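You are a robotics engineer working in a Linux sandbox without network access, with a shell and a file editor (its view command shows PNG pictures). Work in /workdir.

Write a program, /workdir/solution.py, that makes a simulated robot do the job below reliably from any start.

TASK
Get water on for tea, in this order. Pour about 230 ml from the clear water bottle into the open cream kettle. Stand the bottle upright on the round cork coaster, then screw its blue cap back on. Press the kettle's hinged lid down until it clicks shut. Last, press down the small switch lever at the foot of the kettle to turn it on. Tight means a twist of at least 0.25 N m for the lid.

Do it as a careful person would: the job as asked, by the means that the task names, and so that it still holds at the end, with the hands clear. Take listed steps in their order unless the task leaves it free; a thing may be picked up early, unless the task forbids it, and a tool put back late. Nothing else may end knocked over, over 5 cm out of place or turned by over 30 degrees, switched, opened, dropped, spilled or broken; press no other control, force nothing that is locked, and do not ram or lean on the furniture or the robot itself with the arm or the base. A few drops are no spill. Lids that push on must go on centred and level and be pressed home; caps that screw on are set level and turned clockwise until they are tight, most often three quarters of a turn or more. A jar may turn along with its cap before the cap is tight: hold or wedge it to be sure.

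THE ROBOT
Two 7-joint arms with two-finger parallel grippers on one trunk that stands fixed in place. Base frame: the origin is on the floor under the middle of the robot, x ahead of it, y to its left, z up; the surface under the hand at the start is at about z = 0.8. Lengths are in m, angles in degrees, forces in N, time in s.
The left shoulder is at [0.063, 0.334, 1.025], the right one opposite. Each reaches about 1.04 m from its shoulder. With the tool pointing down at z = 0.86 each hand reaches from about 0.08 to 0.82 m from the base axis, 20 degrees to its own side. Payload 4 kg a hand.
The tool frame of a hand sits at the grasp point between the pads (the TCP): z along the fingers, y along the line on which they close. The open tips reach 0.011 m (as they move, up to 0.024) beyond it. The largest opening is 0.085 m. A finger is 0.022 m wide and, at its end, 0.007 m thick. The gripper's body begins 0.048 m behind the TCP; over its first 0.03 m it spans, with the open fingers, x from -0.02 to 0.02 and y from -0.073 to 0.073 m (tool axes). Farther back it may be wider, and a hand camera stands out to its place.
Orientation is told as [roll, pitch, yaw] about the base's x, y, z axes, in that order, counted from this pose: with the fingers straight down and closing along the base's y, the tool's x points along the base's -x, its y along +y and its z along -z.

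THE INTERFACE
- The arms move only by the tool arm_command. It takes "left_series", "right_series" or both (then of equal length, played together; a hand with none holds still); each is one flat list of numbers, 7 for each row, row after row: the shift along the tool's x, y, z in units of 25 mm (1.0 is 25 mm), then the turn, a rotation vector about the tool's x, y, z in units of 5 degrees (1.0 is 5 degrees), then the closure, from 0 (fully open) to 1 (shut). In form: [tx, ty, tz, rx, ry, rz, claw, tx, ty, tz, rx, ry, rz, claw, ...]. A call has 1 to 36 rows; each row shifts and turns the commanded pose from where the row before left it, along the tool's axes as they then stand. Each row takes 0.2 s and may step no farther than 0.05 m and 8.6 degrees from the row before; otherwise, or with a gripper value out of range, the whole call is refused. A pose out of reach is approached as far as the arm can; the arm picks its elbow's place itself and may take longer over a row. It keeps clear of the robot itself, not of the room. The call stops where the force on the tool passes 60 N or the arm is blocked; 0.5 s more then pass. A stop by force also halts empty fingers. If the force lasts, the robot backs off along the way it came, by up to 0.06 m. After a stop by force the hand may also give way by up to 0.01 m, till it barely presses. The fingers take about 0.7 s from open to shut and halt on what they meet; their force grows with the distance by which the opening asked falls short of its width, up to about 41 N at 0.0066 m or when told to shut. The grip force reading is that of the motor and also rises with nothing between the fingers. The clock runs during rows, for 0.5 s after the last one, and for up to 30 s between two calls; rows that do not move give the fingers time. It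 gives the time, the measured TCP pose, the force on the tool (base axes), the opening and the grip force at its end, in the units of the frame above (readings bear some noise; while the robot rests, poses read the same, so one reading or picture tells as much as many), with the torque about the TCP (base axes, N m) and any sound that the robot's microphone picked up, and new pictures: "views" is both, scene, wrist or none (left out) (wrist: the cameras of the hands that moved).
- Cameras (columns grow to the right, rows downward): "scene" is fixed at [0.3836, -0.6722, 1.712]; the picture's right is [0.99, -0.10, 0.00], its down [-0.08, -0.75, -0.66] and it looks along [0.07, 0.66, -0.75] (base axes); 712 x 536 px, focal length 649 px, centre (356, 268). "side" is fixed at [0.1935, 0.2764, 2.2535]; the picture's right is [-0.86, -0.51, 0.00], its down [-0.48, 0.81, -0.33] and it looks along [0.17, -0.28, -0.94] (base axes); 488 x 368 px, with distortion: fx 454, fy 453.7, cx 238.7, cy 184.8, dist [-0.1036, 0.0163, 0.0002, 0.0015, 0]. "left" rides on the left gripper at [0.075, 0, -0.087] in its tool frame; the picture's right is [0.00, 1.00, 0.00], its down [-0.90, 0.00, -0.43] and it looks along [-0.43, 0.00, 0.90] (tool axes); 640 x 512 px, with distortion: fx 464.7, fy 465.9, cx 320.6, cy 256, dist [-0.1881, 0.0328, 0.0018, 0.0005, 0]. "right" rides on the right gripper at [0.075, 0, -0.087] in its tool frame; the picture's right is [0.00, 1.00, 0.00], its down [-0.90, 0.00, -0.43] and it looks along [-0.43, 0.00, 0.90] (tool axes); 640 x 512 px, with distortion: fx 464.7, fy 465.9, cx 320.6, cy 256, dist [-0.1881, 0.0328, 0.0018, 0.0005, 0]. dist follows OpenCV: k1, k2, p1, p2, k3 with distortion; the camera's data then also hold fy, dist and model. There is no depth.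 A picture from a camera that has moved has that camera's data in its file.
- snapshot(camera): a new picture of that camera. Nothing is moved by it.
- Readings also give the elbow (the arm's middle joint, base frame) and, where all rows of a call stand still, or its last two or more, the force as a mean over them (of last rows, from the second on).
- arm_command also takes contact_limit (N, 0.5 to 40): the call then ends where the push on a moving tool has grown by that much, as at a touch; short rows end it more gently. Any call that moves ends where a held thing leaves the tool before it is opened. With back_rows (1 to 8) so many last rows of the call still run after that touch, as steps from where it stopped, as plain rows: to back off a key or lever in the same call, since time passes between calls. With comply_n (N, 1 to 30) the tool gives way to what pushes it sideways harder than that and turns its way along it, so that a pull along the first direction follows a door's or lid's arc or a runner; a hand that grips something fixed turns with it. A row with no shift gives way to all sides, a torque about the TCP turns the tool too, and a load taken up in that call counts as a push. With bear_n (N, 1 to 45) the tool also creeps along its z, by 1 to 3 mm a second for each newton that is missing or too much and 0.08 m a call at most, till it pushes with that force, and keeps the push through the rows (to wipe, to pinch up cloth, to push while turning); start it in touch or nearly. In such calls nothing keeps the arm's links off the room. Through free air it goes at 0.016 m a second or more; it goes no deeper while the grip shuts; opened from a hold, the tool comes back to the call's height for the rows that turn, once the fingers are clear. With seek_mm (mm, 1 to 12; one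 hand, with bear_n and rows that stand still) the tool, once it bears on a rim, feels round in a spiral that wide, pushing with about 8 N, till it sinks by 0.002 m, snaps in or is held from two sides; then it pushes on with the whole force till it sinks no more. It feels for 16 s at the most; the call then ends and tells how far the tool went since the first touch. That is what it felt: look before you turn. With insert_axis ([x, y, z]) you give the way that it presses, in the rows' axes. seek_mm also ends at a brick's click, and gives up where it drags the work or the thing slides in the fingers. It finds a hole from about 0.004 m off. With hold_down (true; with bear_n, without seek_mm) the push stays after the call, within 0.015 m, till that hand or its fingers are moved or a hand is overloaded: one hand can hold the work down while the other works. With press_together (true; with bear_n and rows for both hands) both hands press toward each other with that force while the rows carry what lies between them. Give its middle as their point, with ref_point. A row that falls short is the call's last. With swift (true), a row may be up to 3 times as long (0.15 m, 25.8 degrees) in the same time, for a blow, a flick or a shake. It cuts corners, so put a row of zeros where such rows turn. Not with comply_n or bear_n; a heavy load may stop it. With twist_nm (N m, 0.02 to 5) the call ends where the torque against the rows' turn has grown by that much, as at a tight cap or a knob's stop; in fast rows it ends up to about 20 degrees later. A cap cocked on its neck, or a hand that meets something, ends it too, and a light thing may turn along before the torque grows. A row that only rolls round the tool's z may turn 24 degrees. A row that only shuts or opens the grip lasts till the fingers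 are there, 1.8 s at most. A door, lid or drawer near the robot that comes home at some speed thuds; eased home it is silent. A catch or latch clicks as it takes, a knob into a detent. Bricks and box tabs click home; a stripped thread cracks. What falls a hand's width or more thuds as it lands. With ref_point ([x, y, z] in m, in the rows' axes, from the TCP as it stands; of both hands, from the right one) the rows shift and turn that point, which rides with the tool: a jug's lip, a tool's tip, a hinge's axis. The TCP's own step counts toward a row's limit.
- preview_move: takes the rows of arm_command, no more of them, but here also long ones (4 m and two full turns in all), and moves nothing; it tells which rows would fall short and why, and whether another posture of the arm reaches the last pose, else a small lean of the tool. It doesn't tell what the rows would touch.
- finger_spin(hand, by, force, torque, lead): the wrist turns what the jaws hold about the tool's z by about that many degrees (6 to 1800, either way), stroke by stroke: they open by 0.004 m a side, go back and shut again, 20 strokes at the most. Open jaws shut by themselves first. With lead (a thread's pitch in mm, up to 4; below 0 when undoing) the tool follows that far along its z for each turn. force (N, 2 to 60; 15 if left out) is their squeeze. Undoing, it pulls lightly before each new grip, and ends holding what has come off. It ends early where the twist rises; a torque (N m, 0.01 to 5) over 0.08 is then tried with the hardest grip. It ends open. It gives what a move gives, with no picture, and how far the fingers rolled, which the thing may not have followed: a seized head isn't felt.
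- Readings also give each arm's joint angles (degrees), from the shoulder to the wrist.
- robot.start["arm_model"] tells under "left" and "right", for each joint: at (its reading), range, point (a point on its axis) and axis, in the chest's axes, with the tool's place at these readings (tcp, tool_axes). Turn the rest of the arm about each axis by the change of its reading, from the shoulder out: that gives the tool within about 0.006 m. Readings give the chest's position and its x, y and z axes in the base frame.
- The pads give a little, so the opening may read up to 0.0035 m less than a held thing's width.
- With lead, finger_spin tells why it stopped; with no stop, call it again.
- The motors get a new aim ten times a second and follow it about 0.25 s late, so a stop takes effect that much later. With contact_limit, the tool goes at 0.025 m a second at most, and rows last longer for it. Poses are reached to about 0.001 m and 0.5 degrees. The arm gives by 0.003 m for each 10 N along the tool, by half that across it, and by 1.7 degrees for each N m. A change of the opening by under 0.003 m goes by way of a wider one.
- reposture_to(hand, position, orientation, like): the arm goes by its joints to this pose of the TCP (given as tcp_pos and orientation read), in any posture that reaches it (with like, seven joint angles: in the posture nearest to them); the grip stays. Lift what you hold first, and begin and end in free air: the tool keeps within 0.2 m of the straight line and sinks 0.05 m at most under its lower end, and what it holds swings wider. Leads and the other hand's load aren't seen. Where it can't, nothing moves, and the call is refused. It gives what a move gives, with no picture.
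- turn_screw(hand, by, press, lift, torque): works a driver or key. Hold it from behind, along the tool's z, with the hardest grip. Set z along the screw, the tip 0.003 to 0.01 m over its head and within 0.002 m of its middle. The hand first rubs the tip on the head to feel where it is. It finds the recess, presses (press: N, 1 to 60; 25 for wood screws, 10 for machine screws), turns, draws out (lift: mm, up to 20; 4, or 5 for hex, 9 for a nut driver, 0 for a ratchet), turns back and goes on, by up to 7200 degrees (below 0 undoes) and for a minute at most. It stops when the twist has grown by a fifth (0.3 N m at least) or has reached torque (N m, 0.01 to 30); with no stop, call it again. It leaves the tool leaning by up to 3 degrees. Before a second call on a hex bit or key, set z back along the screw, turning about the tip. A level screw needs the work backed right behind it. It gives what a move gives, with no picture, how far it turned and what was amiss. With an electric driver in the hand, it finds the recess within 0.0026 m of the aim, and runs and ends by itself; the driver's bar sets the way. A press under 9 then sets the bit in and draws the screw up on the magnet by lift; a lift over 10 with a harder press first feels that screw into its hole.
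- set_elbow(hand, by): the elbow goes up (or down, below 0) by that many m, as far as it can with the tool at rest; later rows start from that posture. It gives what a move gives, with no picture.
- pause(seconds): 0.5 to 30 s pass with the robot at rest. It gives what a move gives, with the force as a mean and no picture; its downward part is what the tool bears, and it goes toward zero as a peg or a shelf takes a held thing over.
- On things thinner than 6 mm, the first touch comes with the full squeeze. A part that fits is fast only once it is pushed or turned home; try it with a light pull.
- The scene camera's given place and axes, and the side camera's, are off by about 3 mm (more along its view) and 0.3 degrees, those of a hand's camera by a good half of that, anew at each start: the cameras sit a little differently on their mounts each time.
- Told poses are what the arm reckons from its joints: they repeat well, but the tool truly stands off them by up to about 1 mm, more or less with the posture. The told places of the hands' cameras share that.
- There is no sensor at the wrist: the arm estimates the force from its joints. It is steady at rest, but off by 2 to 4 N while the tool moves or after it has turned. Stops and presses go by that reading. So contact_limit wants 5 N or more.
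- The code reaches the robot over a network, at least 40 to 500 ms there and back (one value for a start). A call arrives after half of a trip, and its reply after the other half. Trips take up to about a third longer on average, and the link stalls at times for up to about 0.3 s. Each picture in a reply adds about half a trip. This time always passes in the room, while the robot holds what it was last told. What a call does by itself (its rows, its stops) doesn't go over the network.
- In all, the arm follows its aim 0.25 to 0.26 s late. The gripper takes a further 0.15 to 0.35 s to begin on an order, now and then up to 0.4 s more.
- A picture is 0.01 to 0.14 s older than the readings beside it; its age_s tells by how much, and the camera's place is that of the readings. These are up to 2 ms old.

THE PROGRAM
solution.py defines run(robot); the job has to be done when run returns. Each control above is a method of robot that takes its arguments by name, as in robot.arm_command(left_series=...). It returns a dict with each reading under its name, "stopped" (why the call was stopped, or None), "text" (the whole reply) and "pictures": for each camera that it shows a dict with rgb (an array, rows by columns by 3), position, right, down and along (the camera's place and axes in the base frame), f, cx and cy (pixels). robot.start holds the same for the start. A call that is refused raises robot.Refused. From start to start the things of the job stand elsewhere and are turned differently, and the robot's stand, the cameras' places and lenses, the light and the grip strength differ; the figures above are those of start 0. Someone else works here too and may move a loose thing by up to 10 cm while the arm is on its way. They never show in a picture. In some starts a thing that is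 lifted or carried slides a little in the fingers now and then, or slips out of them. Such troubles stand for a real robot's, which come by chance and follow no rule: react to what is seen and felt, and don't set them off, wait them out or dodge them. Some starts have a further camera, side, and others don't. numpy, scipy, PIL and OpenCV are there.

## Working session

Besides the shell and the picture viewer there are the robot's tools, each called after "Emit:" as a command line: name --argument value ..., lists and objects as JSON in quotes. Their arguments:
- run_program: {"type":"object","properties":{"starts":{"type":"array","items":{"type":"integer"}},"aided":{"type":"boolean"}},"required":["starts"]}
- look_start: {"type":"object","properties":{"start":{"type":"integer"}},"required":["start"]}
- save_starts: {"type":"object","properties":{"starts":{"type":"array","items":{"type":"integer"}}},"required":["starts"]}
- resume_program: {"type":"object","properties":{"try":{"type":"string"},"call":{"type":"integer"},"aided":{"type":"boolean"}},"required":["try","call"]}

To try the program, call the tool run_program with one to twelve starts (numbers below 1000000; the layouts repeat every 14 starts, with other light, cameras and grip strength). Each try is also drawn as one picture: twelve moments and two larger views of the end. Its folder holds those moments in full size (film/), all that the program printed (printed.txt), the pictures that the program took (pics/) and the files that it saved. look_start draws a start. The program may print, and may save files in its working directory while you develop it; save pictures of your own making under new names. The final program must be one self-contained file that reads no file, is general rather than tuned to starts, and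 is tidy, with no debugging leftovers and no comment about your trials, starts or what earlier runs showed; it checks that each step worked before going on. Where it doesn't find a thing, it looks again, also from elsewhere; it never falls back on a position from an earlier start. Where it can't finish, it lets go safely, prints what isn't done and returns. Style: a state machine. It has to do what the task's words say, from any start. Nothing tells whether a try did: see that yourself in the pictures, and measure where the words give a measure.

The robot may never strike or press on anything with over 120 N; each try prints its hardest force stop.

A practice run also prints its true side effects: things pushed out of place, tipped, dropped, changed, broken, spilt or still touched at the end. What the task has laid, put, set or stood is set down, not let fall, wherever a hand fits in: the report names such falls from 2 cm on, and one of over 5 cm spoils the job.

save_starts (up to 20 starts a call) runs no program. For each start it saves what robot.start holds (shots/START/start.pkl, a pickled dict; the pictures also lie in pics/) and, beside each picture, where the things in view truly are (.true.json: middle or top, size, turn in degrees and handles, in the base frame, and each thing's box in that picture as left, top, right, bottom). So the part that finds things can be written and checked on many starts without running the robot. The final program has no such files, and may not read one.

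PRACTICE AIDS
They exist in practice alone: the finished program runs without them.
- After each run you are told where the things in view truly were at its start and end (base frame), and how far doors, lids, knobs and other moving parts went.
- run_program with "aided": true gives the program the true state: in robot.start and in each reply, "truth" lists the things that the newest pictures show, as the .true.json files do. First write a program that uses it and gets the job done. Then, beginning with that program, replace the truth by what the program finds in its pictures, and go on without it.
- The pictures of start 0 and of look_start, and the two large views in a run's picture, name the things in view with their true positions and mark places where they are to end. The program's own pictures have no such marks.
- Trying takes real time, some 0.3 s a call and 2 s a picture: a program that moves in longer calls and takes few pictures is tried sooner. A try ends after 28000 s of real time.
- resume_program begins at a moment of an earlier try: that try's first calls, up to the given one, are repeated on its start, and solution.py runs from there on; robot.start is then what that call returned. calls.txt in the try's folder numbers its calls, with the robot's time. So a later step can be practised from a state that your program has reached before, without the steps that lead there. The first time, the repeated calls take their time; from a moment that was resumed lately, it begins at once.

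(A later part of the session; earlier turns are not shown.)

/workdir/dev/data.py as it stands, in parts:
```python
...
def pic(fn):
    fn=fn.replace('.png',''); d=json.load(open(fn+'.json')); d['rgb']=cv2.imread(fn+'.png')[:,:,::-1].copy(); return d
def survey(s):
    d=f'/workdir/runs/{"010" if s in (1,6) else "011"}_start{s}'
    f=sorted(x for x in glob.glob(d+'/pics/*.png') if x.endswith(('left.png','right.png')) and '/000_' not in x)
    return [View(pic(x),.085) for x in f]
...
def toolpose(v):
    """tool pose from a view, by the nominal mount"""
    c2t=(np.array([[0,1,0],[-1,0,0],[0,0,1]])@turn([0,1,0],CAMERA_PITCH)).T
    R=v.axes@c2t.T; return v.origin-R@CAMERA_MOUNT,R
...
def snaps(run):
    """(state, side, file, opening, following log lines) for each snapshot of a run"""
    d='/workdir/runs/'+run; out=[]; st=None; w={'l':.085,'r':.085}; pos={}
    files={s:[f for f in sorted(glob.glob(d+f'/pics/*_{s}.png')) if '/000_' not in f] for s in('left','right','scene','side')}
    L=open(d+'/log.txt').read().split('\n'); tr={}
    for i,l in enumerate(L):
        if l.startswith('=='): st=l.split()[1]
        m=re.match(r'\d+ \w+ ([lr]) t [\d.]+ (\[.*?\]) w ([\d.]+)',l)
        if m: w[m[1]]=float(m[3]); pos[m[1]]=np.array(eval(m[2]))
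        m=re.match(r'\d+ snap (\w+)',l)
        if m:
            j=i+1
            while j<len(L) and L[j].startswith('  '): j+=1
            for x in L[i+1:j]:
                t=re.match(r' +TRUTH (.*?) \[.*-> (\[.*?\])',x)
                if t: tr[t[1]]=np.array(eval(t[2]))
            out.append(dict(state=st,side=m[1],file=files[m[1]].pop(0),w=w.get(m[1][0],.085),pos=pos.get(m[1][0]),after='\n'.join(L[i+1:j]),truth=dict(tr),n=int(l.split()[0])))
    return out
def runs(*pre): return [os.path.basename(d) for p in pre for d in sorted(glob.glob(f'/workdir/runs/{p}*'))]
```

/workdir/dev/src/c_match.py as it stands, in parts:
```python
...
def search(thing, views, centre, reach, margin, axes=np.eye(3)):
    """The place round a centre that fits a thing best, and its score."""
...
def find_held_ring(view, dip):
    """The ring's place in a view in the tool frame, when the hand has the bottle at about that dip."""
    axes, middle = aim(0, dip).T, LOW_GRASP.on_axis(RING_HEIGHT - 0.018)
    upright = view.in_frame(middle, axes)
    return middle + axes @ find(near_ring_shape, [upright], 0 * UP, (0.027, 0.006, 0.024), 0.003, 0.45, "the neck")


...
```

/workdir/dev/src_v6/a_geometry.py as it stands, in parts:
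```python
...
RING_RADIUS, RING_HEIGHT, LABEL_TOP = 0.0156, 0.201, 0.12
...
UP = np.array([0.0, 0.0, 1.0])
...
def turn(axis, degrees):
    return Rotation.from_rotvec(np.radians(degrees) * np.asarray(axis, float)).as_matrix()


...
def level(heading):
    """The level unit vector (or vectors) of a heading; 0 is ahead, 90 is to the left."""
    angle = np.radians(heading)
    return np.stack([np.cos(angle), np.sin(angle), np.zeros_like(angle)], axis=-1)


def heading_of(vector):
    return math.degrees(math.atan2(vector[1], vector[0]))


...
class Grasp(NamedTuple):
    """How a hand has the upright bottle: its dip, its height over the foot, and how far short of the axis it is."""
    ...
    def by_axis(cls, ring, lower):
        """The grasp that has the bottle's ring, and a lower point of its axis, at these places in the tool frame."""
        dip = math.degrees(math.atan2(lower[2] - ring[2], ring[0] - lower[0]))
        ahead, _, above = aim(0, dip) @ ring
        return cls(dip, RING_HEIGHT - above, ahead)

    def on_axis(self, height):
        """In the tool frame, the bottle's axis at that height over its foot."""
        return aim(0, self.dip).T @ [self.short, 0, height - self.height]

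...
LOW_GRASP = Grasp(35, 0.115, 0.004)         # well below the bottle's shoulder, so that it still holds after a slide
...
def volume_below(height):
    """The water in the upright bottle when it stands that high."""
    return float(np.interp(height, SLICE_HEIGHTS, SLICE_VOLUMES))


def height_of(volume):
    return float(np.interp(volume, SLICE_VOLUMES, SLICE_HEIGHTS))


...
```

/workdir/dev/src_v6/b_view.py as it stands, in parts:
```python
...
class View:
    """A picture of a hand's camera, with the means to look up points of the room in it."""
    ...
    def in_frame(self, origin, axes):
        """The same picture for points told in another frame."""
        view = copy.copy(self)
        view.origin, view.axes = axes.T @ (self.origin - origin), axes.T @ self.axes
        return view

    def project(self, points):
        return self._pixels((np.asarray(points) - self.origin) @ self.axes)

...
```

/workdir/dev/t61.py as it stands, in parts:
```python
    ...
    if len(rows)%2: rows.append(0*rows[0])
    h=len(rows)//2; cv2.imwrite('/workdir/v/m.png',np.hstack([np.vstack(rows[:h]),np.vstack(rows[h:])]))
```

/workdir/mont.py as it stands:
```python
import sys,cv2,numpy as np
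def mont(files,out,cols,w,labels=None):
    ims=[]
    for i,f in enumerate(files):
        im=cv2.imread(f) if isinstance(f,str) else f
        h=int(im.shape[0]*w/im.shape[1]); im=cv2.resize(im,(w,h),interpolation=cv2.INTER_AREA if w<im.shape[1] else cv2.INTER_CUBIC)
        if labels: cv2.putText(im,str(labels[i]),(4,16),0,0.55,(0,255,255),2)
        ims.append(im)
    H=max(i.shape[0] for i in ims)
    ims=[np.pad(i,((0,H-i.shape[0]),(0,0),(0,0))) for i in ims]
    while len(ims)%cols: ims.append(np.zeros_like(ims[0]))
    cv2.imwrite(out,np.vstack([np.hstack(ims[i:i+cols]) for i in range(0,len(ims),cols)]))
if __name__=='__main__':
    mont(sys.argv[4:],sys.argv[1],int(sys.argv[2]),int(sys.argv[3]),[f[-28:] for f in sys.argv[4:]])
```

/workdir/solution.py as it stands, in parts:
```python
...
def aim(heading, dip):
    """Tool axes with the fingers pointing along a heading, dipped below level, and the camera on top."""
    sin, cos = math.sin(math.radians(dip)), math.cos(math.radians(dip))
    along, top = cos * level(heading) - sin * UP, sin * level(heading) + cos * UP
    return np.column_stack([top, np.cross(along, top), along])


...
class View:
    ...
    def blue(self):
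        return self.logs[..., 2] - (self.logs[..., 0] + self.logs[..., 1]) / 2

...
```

View /workdir/runs/038_start157/film.png

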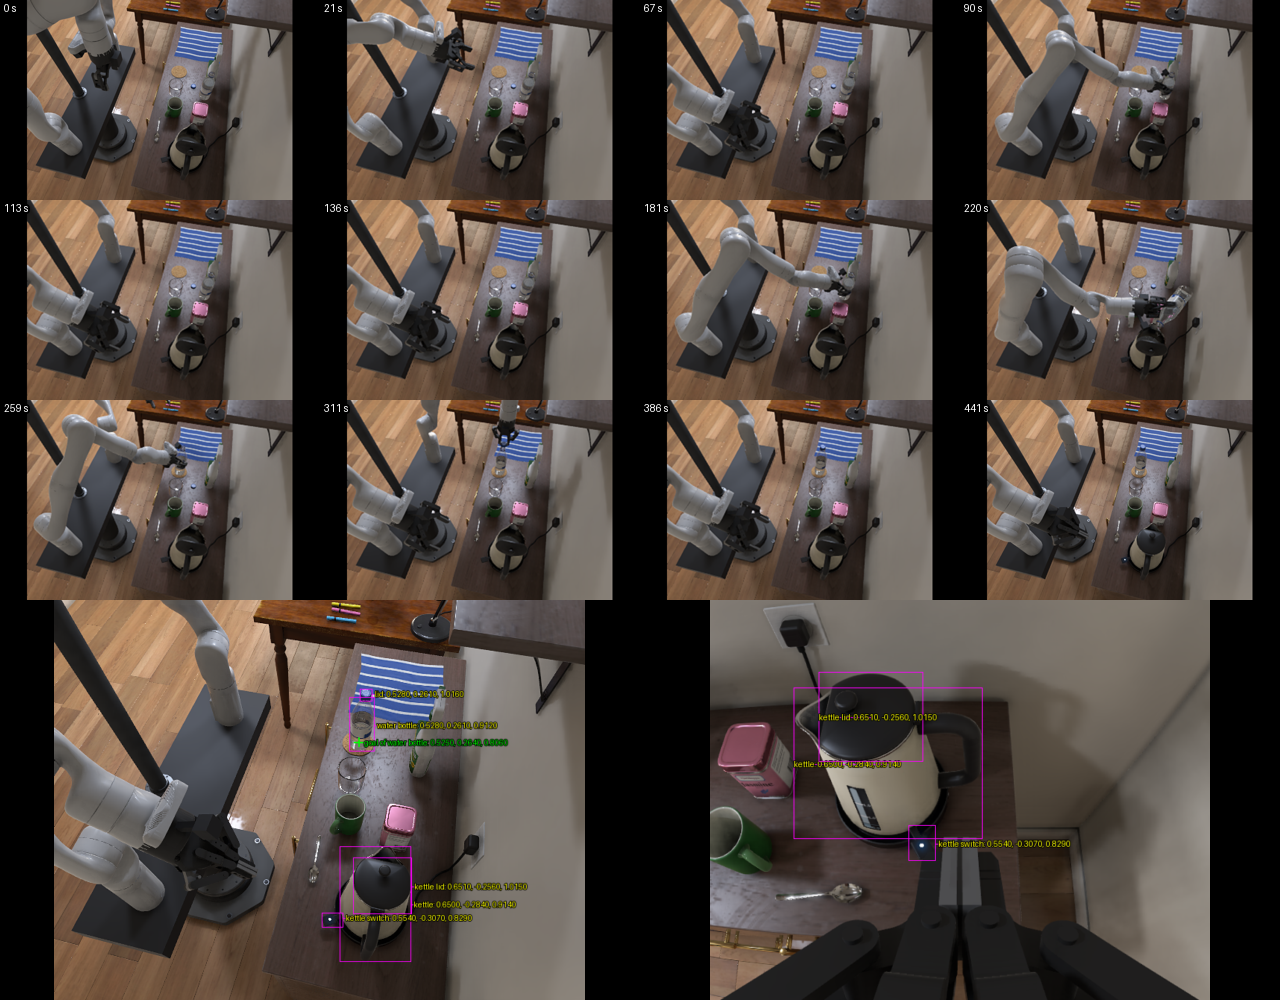

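```bash
cd /workdir/dev; cat > t64.py <<'E'
from data import *
ims=[]
for run in runs(*sys.argv[1:]):
    d='/workdir/runs/'+run; C=[l.split()[-1] for l in open(d+'/calls.txt') if l.strip() and l.split()[0].isdigit()]
    F=[f for f in sorted(glob.glob(d+'/pics/*.png')) if '/000_' not in f]; idx=[i for i,c in enumerate(C) if c=='snapshot']
    assert len(F)==len(idx),(len(F),len(idx))
    for f,i in zip(F,idx):
        if C[i-1]=='pause' and f.endswith('right.png'):
            v=View(pic(f),.059); p,R=toolpose(v); g=LOW_GRASP; piv=g.on_axis(g.height)
            for _ in range(2): g=Grasp.by_axis(find_held_ring(v.in_frame(p,R),g.dip),piv)
            ring=p+R@g.on_axis(RING_HEIGHT)
            c,fit=search(low_water_shape,[v],p+R@g.on_axis(height_of(168)),(.015,.015,.025),.001,turn(UP,heading_of(R[:,2])))
            left=volume_below(RING_HEIGHT-np.linalg.norm(ring-c)); print(run,'grasp dip %.0f h %.0f'%(g.dip,g.height*1000),'left %.0f poured %.0f fit %.2f'%(left,397.5-left,fit))
            im=np.clip(v.rgb*(150/v.rgb[250:480,200:440].mean()),0,255).astype('u1').copy(); im=cv2.resize(im,None,fx=2,fy=2,interpolation=cv2.INTER_CUBIC)
            for q in v.project(c+.03*level(np.arange(0,360,20))): cv2.circle(im,(int(2*q[0]),int(2*q[1])),3,(255,0,0),-1)
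            im=im[400:1024,330:950].copy(); cv2.putText(im,run[-3:]+' %.0f'%(397.5-left),(10,40),0,1.4,(255,255,0),3); ims.append(im[...,::-1])
mont(ims,'/workdir/v/m.png',4,360)
E
python3 t64.py 038; grep -h "finger_" ../runs/033_start14[0-7]/log.txt | sed -E 's/.*lead.: 2.7\} //' | cut -c1-230
```

```text
038_start148 grasp dip 33 h 119 left 165 poured 233 fit 0.83
038_start149 grasp dip 31 h 121 left 167 poured 230 fit 0.91
038_start150 grasp dip 35 h 119 left 175 poured 222 fit 0.76
038_start151 grasp dip 31 h 119 left 178 poured 220 fit 0.86
038_start152 grasp dip 34 h 115 left 167 poured 231 fit 0.82
038_start153 grasp dip 31 h 121 left 171 poured 227 fit 0.84
038_start154 grasp dip 33 h 126 left 171 poured 227 fit 0.95
038_start155 grasp dip 32 h 119 left 176 poured 221 fit 0.91
038_start156 grasp dip 33 h 117 left 182 poured 215 fit 0.87
038_start157 grasp dip 35 h 122 left 181 poured 217 fit 0.89
038_start158 grasp dip 35 h 118 left 170 poured 228 fit 0.87
038_start159 grasp dip 30 h 124 left 175 poured 222 fit 0.82
['fingers rolled: 259.0', 'strokes: 4', 'stopped: the twist at the wrist rose to the torque asked for']
['fingers rolled: 263.0', 'strokes: 3', 'stopped: the twist at the wrist rose to the torque asked for']
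['fingers rolled: 259.0', 'strokes: 4', 'stopped: the twist at the wrist rose to the torque asked for']
['fingers rolled: 272.0', 'strokes: 4', 'stopped: the twist at the wrist rose to the torque asked for']
['fingers rolled: 275.0', 'strokes: 4', 'stopped: the twist at the wrist rose to the torque asked for']
['fingers rolled: 271.0', 'strokes: 4', 'stopped: the twist at the wrist rose to the torque asked for']
['fingers rolled: 259.0', 'strokes: 4', 'stopped: the twist at the wrist rose to the torque asked for']
['fingers rolled: 259.0', 'strokes: 4', 'stopped: the twist at the wrist rose to the torque asked for']
```

View /workdir/v/m.png

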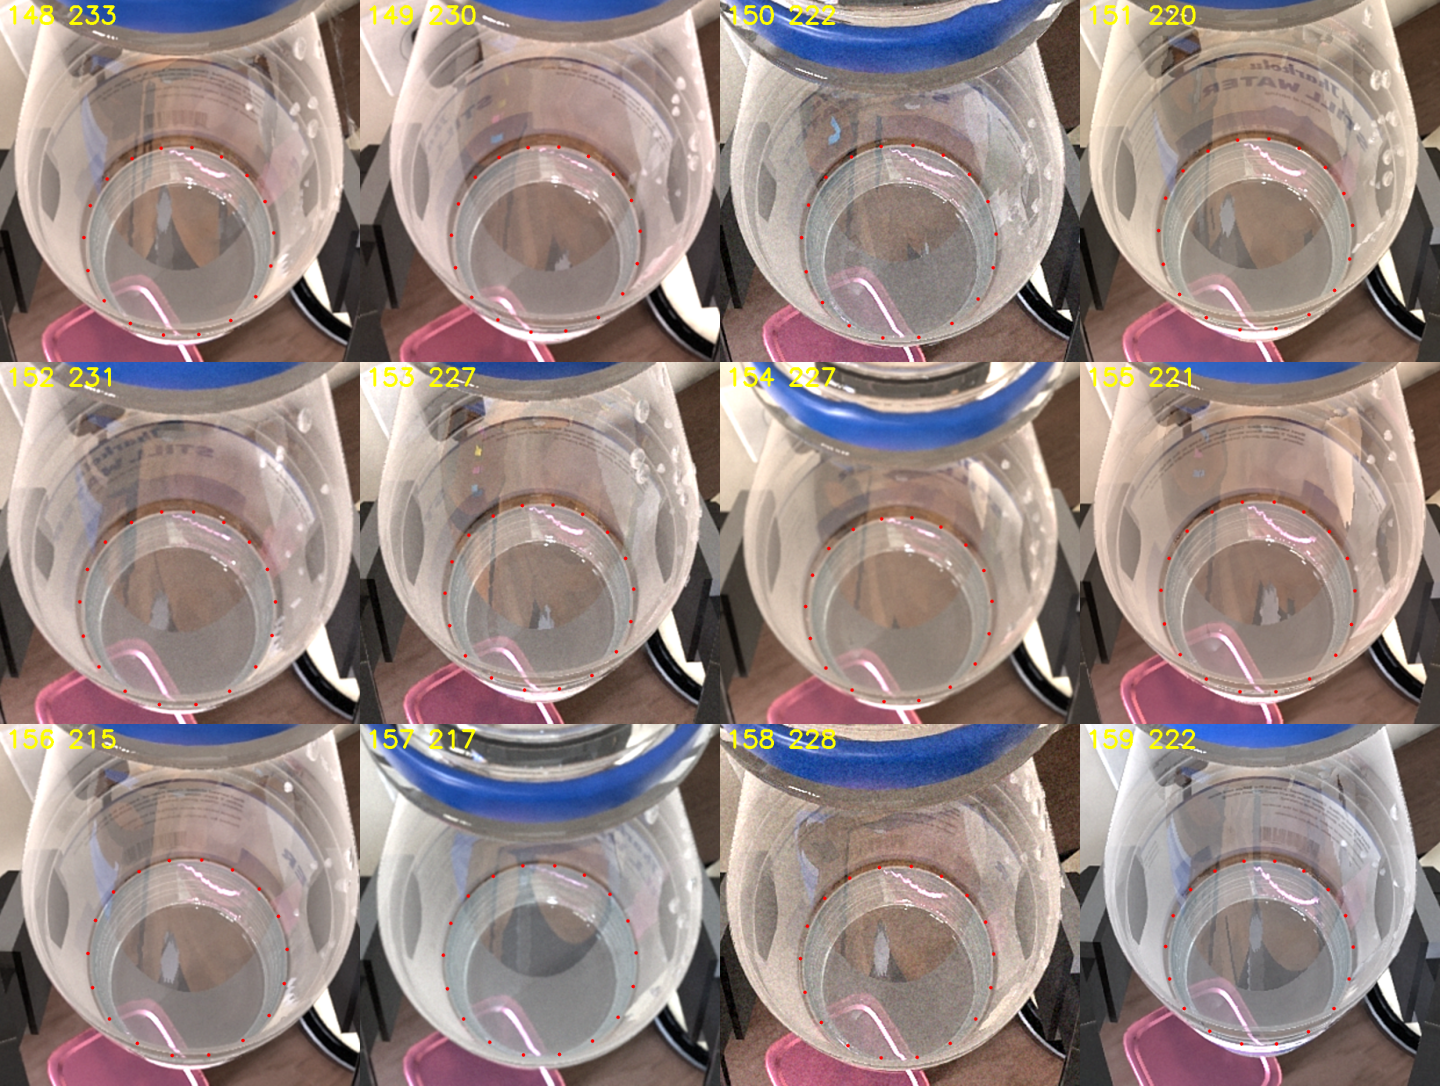

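```bash
cd /workdir/dev; cat > t65.py <<'E'
from data import *
for run in runs(*sys.argv[1:]):
    d='/workdir/runs/'+run; F=[f for f in sorted(glob.glob(d+'/pics/*.png')) if '/000_' not in f and f.endswith('right.png')]; out=[]
    for f in F:
        v=View(pic(f),.059); b=v.blue[:330,170:470]
        if (b>np.median(v.blue)+.6).mean()<.035: continue
        p,R=toolpose(v)
        try: r=find_held_ring(v.in_frame(p,R),35)
        except Setback: continue
        a=aim(0,35)@r; out.append('%s:%.0f/%.0f'%(f[-13:-10],1000*(RING_HEIGHT-a[2]),1000*a[0]))
    print(run[9:],' '.join(out))
E
python3 t65.py 038; cmp ../solution.py clean_038.py && echo same
```

```text
148 041:128/22 045:119/7 047:119/7 050:119/7 053:119/7 069:119/7
149 041:127/22 045:119/8 047:119/8 050:120/9 052:120/9 069:120/9
150 040:127/21 044:118/6 046:118/5 049:119/4 051:119/4 068:119/4
151 041:128/24 044:119/9 047:119/9 049:119/9 052:119/9 069:119/9
152 041:125/18 045:115/6 047:115/5 050:115/5 052:115/5 069:115/5
153 040:128/23 044:121/10 046:121/10 049:121/10 051:121/10 069:121/10
154 040:136/20 044:126/7 046:126/7 049:126/7 051:126/7 068:126/7
155 041:126/23 045:118/8 047:118/8 050:119/8 052:118/8 069:118/8
156 040:127/20 044:117/7 046:117/7 049:117/7 051:117/7 068:117/7
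157 040:127/20 044:117/6 046:133/5 094:127/20 097:116/6 099:116/6 101:116/6 104:117/6 119:122/4
158 042:125/19 046:116/7 048:116/7 051:116/6 053:118/4 070:118/4
159 042:132/26 046:123/11 048:123/11 051:123/11 053:123/11 070:123/11
same
```

Emit:
run_program --starts '[160,161,162,163,164,165,166,167,168,169,170,171]'

```text
start 160: the program ran to its end; ended at 342 s after 140 calls; force stops 0; side effects: none; picture: runs/039_start160/film.png
truly, at the start (base frame, m): water bottle middle [0.741, 0.116, 0.906], turned -107.0 degrees; kettle middle [0.6, -0.234, 0.914], turned -90.0 degrees; coaster top [0.443, 0.304, 0.806], turned -103.0 degrees; kettle lid middle [0.6, -0.255, 1.072], turned to 82.0 degrees (shut 0.0, open 82.0); kettle switch middle [0.503, -0.258, 0.838], turned to 0.0 degrees (shut 0.0, open 14.0); tumbler middle [0.48, 0.15, 0.846], turned -90.0 degrees; spray bottle trigger middle [0.67, 0.317, 1.025], turned to -0.0 degrees (shut 0.0, open 20.0); mug middle [0.49, 0.01, 0.847], turned -120.0 degrees; teaspoon middle [0.435, -0.1, 0.807], turned -85.0 degrees; lid middle [0.63, 0.01, 0.907], turned -90.0 degrees
truly, at the end (base frame, m): water bottle middle [0.441, 0.302, 0.912], turned -78.0 degrees; kettle middle [0.6, -0.234, 0.914], turned -90.0 degrees; coaster top [0.443, 0.304, 0.806], turned -103.0 degrees; kettle lid middle [0.601, -0.206, 1.015], turned to -0.0 degrees (shut 0.0, open 82.0); kettle switch middle [0.504, -0.257, 0.828], turned to 14.0 degrees (shut 0.0, open 14.0); lid middle [0.441, 0.302, 1.016], turned -157.0 degrees; spray bottle trigger middle [0.67, 0.317, 1.025], turned to -0.0 degrees (shut 0.0, open 20.0); dish cloth middle [0.571, 0.589, 0.801], its own corners [[0.41,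 0.742, 0.801], [0.418, 0.439, 0.802], [0.722, 0.442, 0.801], [0.714, 0.744, 0.803]], 100% lying open
truly, parts that move: kettle lid turns from 0 (shut) to 82 (open) degrees: 82 at the start, -0 to 82 on the way, -0 at the end; kettle switch turns from 0 (shut) to 14 (open) degrees: 0 at the start, 0 to 14 on the way, 14 at the end; spray bottle trigger turns from 0 (shut) to 20 (open) degrees: -0 at the start, -0 to -0 on the way, -0 at the end; top sideboard drawer slides from 0 (shut) to 308 (open) mm: 0 at the start, 0 to 0 on the way, 0 at the end; right sideboard door turns from 0 (shut) to 108 (open) degrees: 0 at the start, 0 to 0 on the way, 0 at the end

start 161: the program ran to its end; ended at 349 s after 148 calls; force stops 0; side effects: none; picture: runs/039_start161/film.png
truly, at the start (base frame, m): water bottle middle [0.697, -0.008, 0.906], turned -5.0 degrees; kettle middle [0.55, -0.283, 0.914], turned -90.0 degrees; coaster top [0.466, 0.32, 0.806], turned 70.0 degrees; kettle lid middle [0.551, -0.305, 1.072], turned to 82.0 degrees (shut 0.0, open 82.0); kettle switch middle [0.453, -0.307, 0.838], turned to 0.0 degrees (shut 0.0, open 14.0); tumbler middle [0.43, 0.1, 0.846], turned -90.0 degrees; lid middle [0.58, -0.04, 0.907], turned -90.0 degrees; mug middle [0.44, -0.04, 0.847], turned -120.0 degrees; teaspoon middle [0.385, -0.15, 0.807], turned -85.0 degrees; spray bottle middle [0.62, 0.23, 0.935], turned -90.0 degrees
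truly, at the end (base frame, m): water bottle middle [0.468, 0.315, 0.912], turned 35.0 degrees; kettle middle [0.55, -0.283, 0.914], turned -90.0 degrees; coaster top [0.466, 0.321, 0.806], turned 70.0 degrees; kettle lid middle [0.551, -0.255, 1.015], turned to -0.0 degrees (shut 0.0, open 82.0); kettle switch middle [0.454, -0.307, 0.828], turned to 14.0 degrees (shut 0.0, open 14.0); lid middle [0.468, 0.315, 1.016], turned -154.0 degrees; dish cloth middle [0.521, 0.539, 0.801], its own corners [[0.36, 0.692, 0.801], [0.368, 0.389, 0.802], [0.672, 0.392, 0.801], [0.664, 0.694, 0.803]], 100% lying open; kettle base middle [0.55, -0.252, 0.811], turned -90.0 degrees; hymnal middle [0.613, 0.338, 1.57], turned -90.0 degrees; daily readings book middle [0.618, 0.364, 1.582], turned -90.0 degrees
truly, parts that move: kettle lid turns from 0 (shut) to 82 (open) degrees: 82 at the start, -0 to 82 on the way, -0 at the end; kettle switch turns from 0 (shut) to 14 (open) degrees: 0 at the start, 0 to 14 on the way, 14 at the end; spray bottle trigger turns from 0 (shut) to 20 (open) degrees: -0 at the start, -0 to -0 on the way, -0 at the end; top sideboard drawer slides from 0 (shut) to 308 (open) mm: 0 at the start, 0 to 0 on the way, 0 at the end; right sideboard door turns from 0 (shut) to 108 (open) degrees: 0 at the start, 0 to 0 on the way, 0 at the end

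start 162: the program ran to its end; ended at 347 s after 142 calls; force stops 0; side effects: none; picture: runs/039_start162/film.png
truly, at the start (base frame, m): water bottle middle [0.705, 0.111, 0.906], turned 23.0 degrees; kettle middle [0.6, -0.234, 0.914], turned -90.0 degrees; coaster top [0.449, 0.269, 0.806], turned -64.0 degrees; kettle lid middle [0.6, -0.255, 1.072], turned to 82.0 degrees (shut 0.0, open 82.0); kettle switch middle [0.503, -0.258, 0.838], turned to 0.0 degrees (shut 0.0, open 14.0); spray bottle trigger middle [0.67, 0.317, 1.025], turned to -0.0 degrees (shut 0.0, open 20.0); teaspoon middle [0.435, -0.1, 0.807], turned -85.0 degrees; tumbler middle [0.48, 0.15, 0.846], turned -90.0 degrees; mug middle [0.49, 0.01, 0.847], turned -120.0 degrees
truly, at the end (base frame, m): water bottle middle [0.456, 0.267, 0.912], turned 54.0 degrees; kettle middle [0.6, -0.234, 0.914], turned -90.0 degrees; coaster top [0.448, 0.27, 0.806], turned -64.0 degrees; kettle lid middle [0.601, -0.206, 1.015], turned to -0.0 degrees (shut 0.0, open 82.0); kettle switch middle [0.504, -0.257, 0.828], turned to 14.0 degrees (shut 0.0, open 14.0); lid middle [0.456, 0.267, 1.016], turned -150.0 degrees; spray bottle trigger middle [0.67, 0.317, 1.025], turned to -0.0 degrees (shut 0.0, open 20.0); dish cloth middle [0.571, 0.589, 0.801], its own corners [[0.41, 0.742, 0.801], [0.418, 0.439, 0.802], [0.722, 0.442, 0.801], [0.714, 0.744, 0.803]], 100% lying open
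truly, parts that move: kettle lid turns from 0 (shut) to 82 (open) degrees: 82 at the start, -0 to 82 on the way, -0 at the end; kettle switch turns from 0 (shut) to 14 (open) degrees: 0 at the start, 0 to 14 on the way, 14 at the end; spray bottle trigger turns from 0 (shut) to 20 (open) degrees: -0 at the start, -0 to -0 on the way, -0 at the end; top sideboard drawer slides from 0 (shut) to 308 (open) mm: 0 at the start, 0 to 0 on the way, 0 at the end; right sideboard door turns from 0 (shut) to 108 (open) degrees: 0 at the start, 0 to 0 on the way, 0 at the end

start 163: the program ran to its end; ended at 354 s after 143 calls; force stops 0; side effects: none; picture: runs/039_start163/film.png
truly, at the start (base frame, m): water bottle middle [0.793, 0.023, 0.906], turned 173.0 degrees; kettle middle [0.65, -0.284, 0.914], turned -90.0 degrees; coaster top [0.529, 0.286, 0.806], turned 64.0 degrees; kettle lid middle [0.65, -0.305, 1.072], turned to 82.0 degrees (shut 0.0, open 82.0); kettle switch middle [0.553, -0.308, 0.838], turned to 0.0 degrees (shut 0.0, open 14.0); tumbler middle [0.53, 0.1, 0.846], turned -90.0 degrees; mug middle [0.54, -0.04, 0.847], turned -120.0 degrees; spray bottle trigger middle [0.72, 0.267, 1.025], turned to -0.0 degrees (shut 0.0, open 20.0); teaspoon middle [0.485, -0.15, 0.807], turned -85.0 degrees
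truly, at the end (base frame, m): water bottle middle [0.531, 0.286, 0.912], turned -140.0 degrees; kettle middle [0.65, -0.284, 0.914], turned -90.0 degrees; coaster top [0.529, 0.286, 0.806], turned 64.0 degrees; kettle lid middle [0.651, -0.256, 1.015], turned to -0.0 degrees (shut 0.0, open 82.0); kettle switch middle [0.554, -0.307, 0.828], turned to 14.0 degrees (shut 0.0, open 14.0); lid middle [0.531, 0.286, 1.016], turned -161.0 degrees
truly, parts that move: kettle lid turns from 0 (shut) to 82 (open) degrees: 82 at the start, -0 to 82 on the way, -0 at the end; kettle switch turns from 0 (shut) to 14 (open) degrees: 0 at the start, 0 to 14 on the way, 14 at the end; spray bottle trigger turns from 0 (shut) to 20 (open) degrees: -0 at the start, -0 to -0 on the way, -0 at the end; top sideboard drawer slides from 0 (shut) to 308 (open) mm: 0 at the start, 0 to 0 on the way, 0 at the end; right sideboard door turns from 0 (shut) to 108 (open) degrees: 0 at the start, 0 to 0 on the way, 0 at the end

start 164: the program ran to its end; ended at 375 s after 145 calls; force stops 0; side effects: none; picture: runs/039_start164/film.png
truly, at the start (base frame, m): water bottle middle [0.812, 0.177, 0.906], turned 130.0 degrees; kettle middle [0.65, -0.234, 0.914], turned -90.0 degrees; coaster top [0.598, 0.355, 0.806], turned -138.0 degrees; kettle lid middle [0.65, -0.255, 1.072], turned to 82.0 degrees (shut 0.0, open 82.0); kettle switch middle [0.553, -0.258, 0.838], turned to 0.0 degrees (shut 0.0, open 14.0); teaspoon middle [0.485, -0.1, 0.807], turned -85.0 degrees
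truly, at the end (base frame, m): water bottle middle [0.598, 0.351, 0.912], turned 157.0 degrees; kettle middle [0.65, -0.234, 0.914], turned -90.0 degrees; coaster top [0.597, 0.356, 0.806], turned -137.0 degrees; kettle lid middle [0.651, -0.206, 1.015], turned to -0.0 degrees (shut 0.0, open 82.0); kettle switch middle [0.554, -0.257, 0.828], turned to 14.0 degrees (shut 0.0, open 14.0); lid middle [0.598, 0.351, 1.016], turned -96.0 degrees; spray bottle trigger middle [0.72, 0.317, 1.025], turned to -0.0 degrees (shut 0.0, open 20.0)
truly, parts that move: kettle lid turns from 0 (shut) to 82 (open) degrees: 82 at the start, -0 to 82 on the way, -0 at the end; kettle switch turns from 0 (shut) to 14 (open) degrees: 0 at the start, 0 to 14 on the way, 14 at the end; spray bottle trigger turns from 0 (shut) to 20 (open) degrees: -0 at the start, -0 to -0 on the way, -0 at the end; top sideboard drawer slides from 0 (shut) to 308 (open) mm: 0 at the start, 0 to 0 on the way, 0 at the end; right sideboard door turns from 0 (shut) to 108 (open) degrees: 0 at the start, 0 to 0 on the way, 0 at the end

start 165: the program ran to its end; ended at 388 s after 141 calls; force stops 0; side effects: none; picture: runs/039_start165/film.png
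truly, at the start (base frame, m): water bottle middle [0.696, -0.037, 0.906], turned 100.0 degrees; kettle middle [0.55, -0.284, 0.914], turned -90.0 degrees; coaster top [0.444, 0.284, 0.806], turned 66.0 degrees; kettle lid middle [0.55, -0.305, 1.072], turned to 82.0 degrees (shut 0.0, open 82.0); kettle switch middle [0.453, -0.308, 0.838], turned to 0.0 degrees (shut 0.0, open 14.0); lid middle [0.58, -0.04, 0.907], turned -90.0 degrees; tumbler middle [0.43, 0.1, 0.846], turned -90.0 degrees; mug middle [0.44, -0.04, 0.847], turned -120.0 degrees; spray bottle middle [0.62, 0.23, 0.935], turned -90.0 degrees; tea tin middle [0.58, -0.04, 0.856], turned -90.0 degrees
truly, at the end (base frame, m): water bottle middle [0.444, 0.279, 0.912], turned 156.0 degrees; kettle middle [0.55, -0.284, 0.914], turned -90.0 degrees; coaster top [0.444, 0.284, 0.806], turned 65.0 degrees; kettle lid middle [0.551, -0.256, 1.015], turned to -0.0 degrees (shut 0.0, open 82.0); kettle switch middle [0.454, -0.307, 0.828], turned to 14.0 degrees (shut 0.0, open 14.0); lid middle [0.444, 0.279, 1.016], turned -92.0 degrees; dish cloth middle [0.521, 0.539, 0.801], its own corners [[0.36, 0.692, 0.801], [0.368, 0.389, 0.802], [0.672, 0.392, 0.801], [0.664, 0.694, 0.803]], 100% lying open; kettle base middle [0.55, -0.252, 0.811], turned -90.0 degrees; hymnal middle [0.613, 0.338, 1.57], turned -90.0 degrees; daily readings book middle [0.618, 0.363, 1.582], turned -90.0 degrees
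truly, parts that move: kettle lid turns from 0 (shut) to 82 (open) degrees: 82 at the start, -0 to 82 on the way, -0 at the end; kettle switch turns from 0 (shut) to 14 (open) degrees: 0 at the start, 0 to 14 on the way, 14 at the end; spray bottle trigger turns from 0 (shut) to 20 (open) degrees: -0 at the start, -0 to -0 on the way, -0 at the end; top sideboard drawer slides from 0 (shut) to 308 (open) mm: 0 at the start, 0 to 0 on the way, 0 at the end

start 166: the program ran to its end; ended at 327 s after 141 calls; force stops 0; side effects: none; picture: runs/039_start166/film.png
truly, at the start (base frame, m): water bottle middle [0.61, 0.206, 0.906], turned 136.0 degrees; kettle middle [0.55, -0.184, 0.914], turned -90.0 degrees; coaster top [0.43, 0.398, 0.806], turned 17.0 degrees; kettle lid middle [0.551, -0.205, 1.072], turned to 82.0 degrees (shut 0.0, open 82.0); kettle switch middle [0.453, -0.208, 0.838], turned to 0.0 degrees (shut 0.0, open 14.0); lid middle [0.58, 0.06, 0.907], turned -90.0 degrees; mug middle [0.44, 0.06, 0.847], turned -120.0 degrees; tumbler middle [0.43, 0.2, 0.846], turned -90.0 degrees; spray bottle trigger middle [0.62, 0.367, 1.025], turned to -0.0 degrees (shut 0.0, open 20.0); teaspoon middle [0.385, -0.05, 0.807], turned -85.0 degrees; tea tin middle [0.58, 0.06, 0.856], turned -90.0 degrees
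truly, at the end (base frame, m): water bottle middle [0.432, 0.396, 0.912], turned 172.0 degrees; kettle middle [0.55, -0.184, 0.914], turned -90.0 degrees; coaster top [0.43, 0.398, 0.806], turned 17.0 degrees; kettle lid middle [0.551, -0.156, 1.015], turned to -0.0 degrees (shut 0.0, open 82.0); kettle switch middle [0.454, -0.207, 0.828], turned to 14.0 degrees (shut 0.0, open 14.0); lid middle [0.432, 0.396, 1.016], turned -159.0 degrees; spray bottle trigger middle [0.62, 0.367, 1.025], turned to -0.0 degrees (shut 0.0, open 20.0); hymnal middle [0.613, 0.438, 1.57], turned -90.0 degrees; bookend middle [0.62, 0.378, 1.56], turned -90.0 degrees; bookend middle [0.62, 0.716, 1.56], turned -90.0 degrees; daily readings book middle [0.618, 0.463, 1.582], turned -90.0 degrees; word studies book middle [0.628, 0.496, 1.595], turned -90.0 degrees; spray bottle middle [0.62, 0.33, 0.935], turned -90.0 degrees; second commentary volume middle [0.633, 0.536, 1.602], turned -90.0 degrees; first commentary volume middle [0.633, 0.573, 1.602], turned -90.0 degrees; coaster middle [0.43, 0.398, 0.803], turned 17.0 degrees
truly, parts that move: kettle lid turns from 0 (shut) to 82 (open) degrees: 82 at the start, -0 to 82 on the way, -0 at the end; kettle switch turns from 0 (shut) to 14 (open) degrees: 0 at the start, 0 to 14 on the way, 14 at the end; spray bottle trigger turns from 0 (shut) to 20 (open) degrees: -0 at the start, -0 to -0 on the way, -0 at the end; top sideboard drawer slides from 0 (shut) to 308 (open) mm: 0 at the start, 0 to 0 on the way, 0 at the end

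start 167: the program ran to its end; ended at 342 s after 142 calls; force stops 0; side effects: none; picture: runs/039_start167/film.png
truly, at the start (base frame, m): water bottle middle [0.745, 0.015, 0.906], turned -173.0 degrees; kettle middle [0.6, -0.284, 0.914], turned -90.0 degrees; coaster top [0.499, 0.287, 0.806], turned 32.0 degrees; kettle lid middle [0.6, -0.305, 1.072], turned to 82.0 degrees (shut 0.0, open 82.0); kettle switch middle [0.503, -0.308, 0.838], turned to 0.0 degrees (shut 0.0, open 14.0); spray bottle trigger middle [0.67, 0.267, 1.025], turned to -0.0 degrees (shut 0.0, open 20.0); tumbler middle [0.48, 0.1, 0.846], turned -90.0 degrees; teaspoon middle [0.435, -0.15, 0.807], turned -85.0 degrees; mug middle [0.49, -0.04, 0.847], turned -120.0 degrees; lid middle [0.63, -0.04, 0.907], turned -90.0 degrees
truly, at the end (base frame, m): water bottle middle [0.501, 0.288, 0.912], turned -118.0 degrees; kettle middle [0.6, -0.284, 0.914], turned -90.0 degrees; coaster top [0.499, 0.287, 0.806], turned 32.0 degrees; kettle lid middle [0.601, -0.256, 1.015], turned to -0.0 degrees (shut 0.0, open 82.0); kettle switch middle [0.504, -0.307, 0.828], turned to 14.0 degrees (shut 0.0, open 14.0); lid middle [0.501, 0.289, 1.016], turned -90.0 degrees; spray bottle trigger middle [0.67, 0.267, 1.025], turned to -0.0 degrees (shut 0.0, open 20.0); dish cloth middle [0.571, 0.539, 0.801], its own corners [[0.41, 0.692, 0.801], [0.418, 0.389, 0.802], [0.722, 0.392, 0.801], [0.714, 0.694, 0.803]], 100% lying open
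truly, parts that move: kettle lid turns from 0 (shut) to 82 (open) degrees: 82 at the start, -0 to 82 on the way, -0 at the end; kettle switch turns from 0 (shut) to 14 (open) degrees: 0 at the start, 0 to 14 on the way, 14 at the end; spray bottle trigger turns from 0 (shut) to 20 (open) degrees: -0 at the start, -0 to -0 on the way, -0 at the end; top sideboard drawer slides from 0 (shut) to 308 (open) mm: 0 at the start, 0 to 0 on the way, 0 at the end

start 168: the program ran to its end; ended at 345 s after 145 calls; force stops 0; side effects: none; picture: runs/039_start168/film.png
truly, at the start (base frame, m): water bottle middle [0.716, -0.034, 0.906], turned 76.0 degrees; kettle middle [0.55, -0.284, 0.914], turned -90.0 degrees; coaster top [0.428, 0.259, 0.806], turned 88.0 degrees; kettle lid middle [0.55, -0.305, 1.072], turned to 82.0 degrees (shut 0.0, open 82.0); kettle switch middle [0.453, -0.308, 0.838], turned to 0.0 degrees (shut 0.0, open 14.0); spray bottle trigger middle [0.62, 0.267, 1.025], turned to -0.0 degrees (shut 0.0, open 20.0); lid middle [0.58, -0.04, 0.907], turned -90.0 degrees; mug middle [0.44, -0.04, 0.847], turned -120.0 degrees; tumbler middle [0.43, 0.1, 0.846], turned -90.0 degrees; tea tin middle [0.58, -0.04, 0.856], turned -90.0 degrees; kettle base plug middle [0.745, -0.11, 0.98], turned -90.0 degrees; spray bottle middle [0.62, 0.23, 0.935], turned -90.0 degrees; teaspoon middle [0.385, -0.15, 0.807], turned -85.0 degrees; bookend middle [0.62, 0.278, 1.56], turned -90.0 degrees; lid middle [0.53, 0.17, 0.806], turned -90.0 degrees
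truly, at the end (base frame, m): water bottle middle [0.429, 0.258, 0.912], turned 156.0 degrees; kettle middle [0.55, -0.284, 0.914], turned -90.0 degrees; coaster top [0.428, 0.259, 0.806], turned 88.0 degrees; kettle lid middle [0.551, -0.256, 1.015], turned to -0.0 degrees (shut 0.0, open 82.0); kettle switch middle [0.454, -0.307, 0.828], turned to 14.0 degrees (shut 0.0, open 14.0); lid middle [0.429, 0.258, 1.016], turned -101.0 degrees; dish cloth middle [0.521, 0.539, 0.801], its own corners [[0.36, 0.692, 0.801], [0.368, 0.389, 0.802], [0.672, 0.392, 0.801], [0.664, 0.694, 0.803]], 100% lying open; kettle base middle [0.55, -0.252, 0.811], turned -90.0 degrees
truly, parts that move: kettle lid turns from 0 (shut) to 82 (open) degrees: 82 at the start, -0 to 82 on the way, -0 at the end; kettle switch turns from 0 (shut) to 14 (open) degrees: 0 at the start, 0 to 14 on the way, 14 at the end; spray bottle trigger turns from 0 (shut) to 20 (open) degrees: -0 at the start, -0 to -0 on the way, -0 at the end; top sideboard drawer slides from 0 (shut) to 308 (open) mm: 0 at the start, 0 to 0 on the way, 0 at the end; right sideboard door turns from 0 (shut) to 108 (open) degrees: 0 at the start, 0 to 0 on the way, 0 at the end

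start 169: the program ran to its end; ended at 348 s after 142 calls; force stops 0; side effects: none; picture: runs/039_start169/film.png
truly, at the start (base frame, m): water bottle middle [0.773, 0.127, 0.906], turned -108.0 degrees; kettle middle [0.65, -0.234, 0.914], turned -90.0 degrees; coaster top [0.476, 0.31, 0.806], turned -93.0 degrees; kettle lid middle [0.65, -0.255, 1.072], turned to 82.0 degrees (shut 0.0, open 82.0); kettle switch middle [0.553, -0.258, 0.838], turned to 0.0 degrees (shut 0.0, open 14.0); teaspoon middle [0.485, -0.1, 0.807], turned -85.0 degrees
truly, at the end (base frame, m): water bottle middle [0.477, 0.303, 0.912], turned -85.0 degrees; kettle middle [0.65, -0.234, 0.914], turned -90.0 degrees; coaster top [0.475, 0.31, 0.806], turned -93.0 degrees; kettle lid middle [0.651, -0.206, 1.015], turned to -0.0 degrees (shut 0.0, open 82.0); kettle switch middle [0.554, -0.257, 0.828], turned to 14.0 degrees (shut 0.0, open 14.0); lid middle [0.477, 0.303, 1.016], turned -93.0 degrees; spray bottle trigger middle [0.72, 0.317, 1.025], turned to -0.0 degrees (shut 0.0, open 20.0)
truly, parts that move: kettle lid turns from 0 (shut) to 82 (open) degrees: 82 at the start, -0 to 82 on the way, -0 at the end; kettle switch turns from 0 (shut) to 14 (open) degrees: 0 at the start, 0 to 14 on the way, 14 at the end; spray bottle trigger turns from 0 (shut) to 20 (open) degrees: -0 at the start, -0 to -0 on the way, -0 at the end; top sideboard drawer slides from 0 (shut) to 308 (open) mm: 0 at the start, 0 to 0 on the way, 0 at the end; right sideboard door turns from 0 (shut) to 108 (open) degrees: 0 at the start, 0 to 0 on the way, 0 at the end

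start 170: the program ran to its end; ended at 343 s after 145 calls; force stops 0; side effects: none; picture: runs/039_start170/film.png
truly, at the start (base frame, m): water bottle middle [0.669, 0.131, 0.906], turned 5.0 degrees; kettle middle [0.55, -0.234, 0.914], turned -90.0 degrees; coaster top [0.408, 0.293, 0.806], turned -109.0 degrees; kettle lid middle [0.55, -0.255, 1.072], turned to 82.0 degrees (shut 0.0, open 82.0); kettle switch middle [0.453, -0.258, 0.838], turned to 0.0 degrees (shut 0.0, open 14.0); spray bottle trigger middle [0.62, 0.317, 1.025], turned to -0.0 degrees (shut 0.0, open 20.0); tumbler middle [0.43, 0.15, 0.846], turned -90.0 degrees; lid middle [0.58, 0.01, 0.907], turned -90.0 degrees; mug middle [0.44, 0.01, 0.847], turned -120.0 degrees; teaspoon middle [0.385, -0.1, 0.807], turned -85.0 degrees; spray bottle middle [0.62, 0.28, 0.935], turned -90.0 degrees
truly, at the end (base frame, m): water bottle middle [0.408, 0.292, 0.912], turned 35.0 degrees; kettle middle [0.55, -0.234, 0.914], turned -90.0 degrees; coaster top [0.408, 0.293, 0.806], turned -109.0 degrees; kettle lid middle [0.551, -0.206, 1.015], turned to -0.0 degrees (shut 0.0, open 82.0); kettle switch middle [0.454, -0.257, 0.829], turned to 14.0 degrees (shut 0.0, open 14.0); lid middle [0.408, 0.292, 1.016], turned -154.0 degrees; spray bottle trigger middle [0.62, 0.317, 1.025], turned to -0.0 degrees (shut 0.0, open 20.0); bookend middle [0.62, 0.666, 1.56], turned -90.0 degrees; hymnal middle [0.613, 0.388, 1.57], turned -90.0 degrees; daily readings book middle [0.618, 0.413, 1.582], turned -90.0 degrees; dish cloth middle [0.521, 0.589, 0.801], its own corners [[0.36, 0.742, 0.801], [0.368, 0.439, 0.802], [0.672, 0.442, 0.801], [0.664, 0.744, 0.803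]], 100% lying open; bookend middle [0.62, 0.328, 1.56], turned -90.0 degrees; first commentary volume middle [0.633, 0.523, 1.602], turned -90.0 degrees; word studies book middle [0.628, 0.446, 1.595], turned -90.0 degrees; second commentary volume middle [0.633, 0.486, 1.602], turned -90.0 degrees
truly, parts that move: kettle lid turns from 0 (shut) to 82 (open) degrees: 82 at the start, -0 to 82 on the way, -0 at the end; kettle switch turns from 0 (shut) to 14 (open) degrees: 0 at the start, 0 to 14 on the way, 14 at the end; spray bottle trigger turns from 0 (shut) to 20 (open) degrees: -0 at the start, -0 to -0 on the way, -0 at the end; top sideboard drawer slides from 0 (shut) to 308 (open) mm: 0 at the start, 0 to 0 on the way, 0 at the end

start 171: the program ran to its end; ended at 347 s after 144 calls; force stops 0; side effects: none; picture: runs/039_start171/film.png
truly, at the start (base frame, m): water bottle middle [0.701, 0.12, 0.906], turned 88.0 degrees; kettle middle [0.65, -0.283, 0.914], turned -90.0 degrees; coaster top [0.525, 0.263, 0.806], turned -25.0 degrees; kettle lid middle [0.651, -0.305, 1.072], turned to 82.0 degrees (shut 0.0, open 82.0); kettle switch middle [0.553, -0.307, 0.838], turned to 0.0 degrees (shut 0.0, open 14.0)
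truly, at the end (base frame, m): water bottle middle [0.525, 0.259, 0.912], turned 124.0 degrees; kettle middle [0.65, -0.283, 0.914], turned -90.0 degrees; coaster top [0.524, 0.264, 0.806], turned -25.0 degrees; kettle lid middle [0.651, -0.255, 1.015], turned to -0.0 degrees (shut 0.0, open 82.0); kettle switch middle [0.554, -0.307, 0.828], turned to 14.0 degrees (shut 0.0, open 14.0); lid middle [0.525, 0.259, 1.016], turned -97.0 degrees
truly, parts that move: kettle lid turns from 0 (shut) to 82 (open) degrees: 82 at the start, -0 to 82 on the way, -0 at the end; kettle switch turns from 0 (shut) to 14 (open) degrees: 0 at the start, 0 to 14 on the way, 14 at the end; spray bottle trigger turns from 0 (shut) to 20 (open) degrees: -0 at the start, -0 to -0 on the way, -0 at the end; top sideboard drawer slides from 0 (shut) to 308 (open) mm: 0 at the start, 0 to 0 on the way, 0 at the end; right sideboard door turns from 0 (shut) to 108 (open) degrees: 0 at the start, 0 to 0 on the way, 0 at the end
```

```bash
cd /workdir/dev; python3 t64.py 039 | cut -c5-; python3 t65.py 039; cmp ../solution.py clean_038.py && echo "solution.py is the tested clean build"; cat ../runs/039_start*/printed.txt | wc -c; grep -n -i "start[0-9]\|trial\|debug\|truth\|pickle" ../solution.py
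```

```text
start160 grasp dip 32 h 120 left 172 poured 226 fit 0.91
start161 grasp dip 35 h 121 left 176 poured 222 fit 0.82
start162 grasp dip 31 h 120 left 178 poured 220 fit 0.87
start163 grasp dip 37 h 120 left 167 poured 231 fit 0.88
start164 grasp dip 33 h 119 left 169 poured 229 fit 0.81
start165 grasp dip 33 h 118 left 185 poured 213 fit 0.82
start166 grasp dip 32 h 121 left 176 poured 222 fit 0.82
start167 grasp dip 33 h 118 left 168 poured 230 fit 0.87
start168 grasp dip 33 h 117 left 179 poured 219 fit 0.91
start169 grasp dip 33 h 117 left 169 poured 229 fit 0.90
start170 grasp dip 35 h 115 left 176 poured 222 fit 0.91
start171 grasp dip 33 h 119 left 170 poured 228 fit 0.86
160 041:128/23 045:120/8 047:120/8 050:120/8 052:120/8 069:120/9
161 041:127/20 045:118/6 047:118/6 050:118/6 052:118/6 069:121/4
162 041:129/23 045:120/10 047:120/10 050:120/9 052:120/9 069:120/10
163 041:126/19 045:118/6 047:118/6 050:118/6 052:119/4 069:120/1
164 041:128/23 045:119/8 047:119/7 050:119/7 052:119/7 069:119/7
165 042:128/21 046:118/8 048:118/7 051:118/7 054:118/7 070:118/7
166 040:130/24 044:121/8 046:121/8 049:122/9 051:121/8 069:121/8
167 040:126/21 044:117/7 046:118/6 049:117/6 051:118/6 069:117/7
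168 040:127/20 044:117/7 046:117/7 049:117/7 051:117/7 068:117/7
169 040:126/20 044:118/6 046:118/6 049:118/6 051:117/6 068:118/6
170 040:123/18 044:115/4 046:115/3 049:115/4 051:115/4 069:115/4
171 041:128/22 045:118/7 047:118/7 050:118/7 052:119/7 070:119/7
solution.py is the tested clean build
0
```

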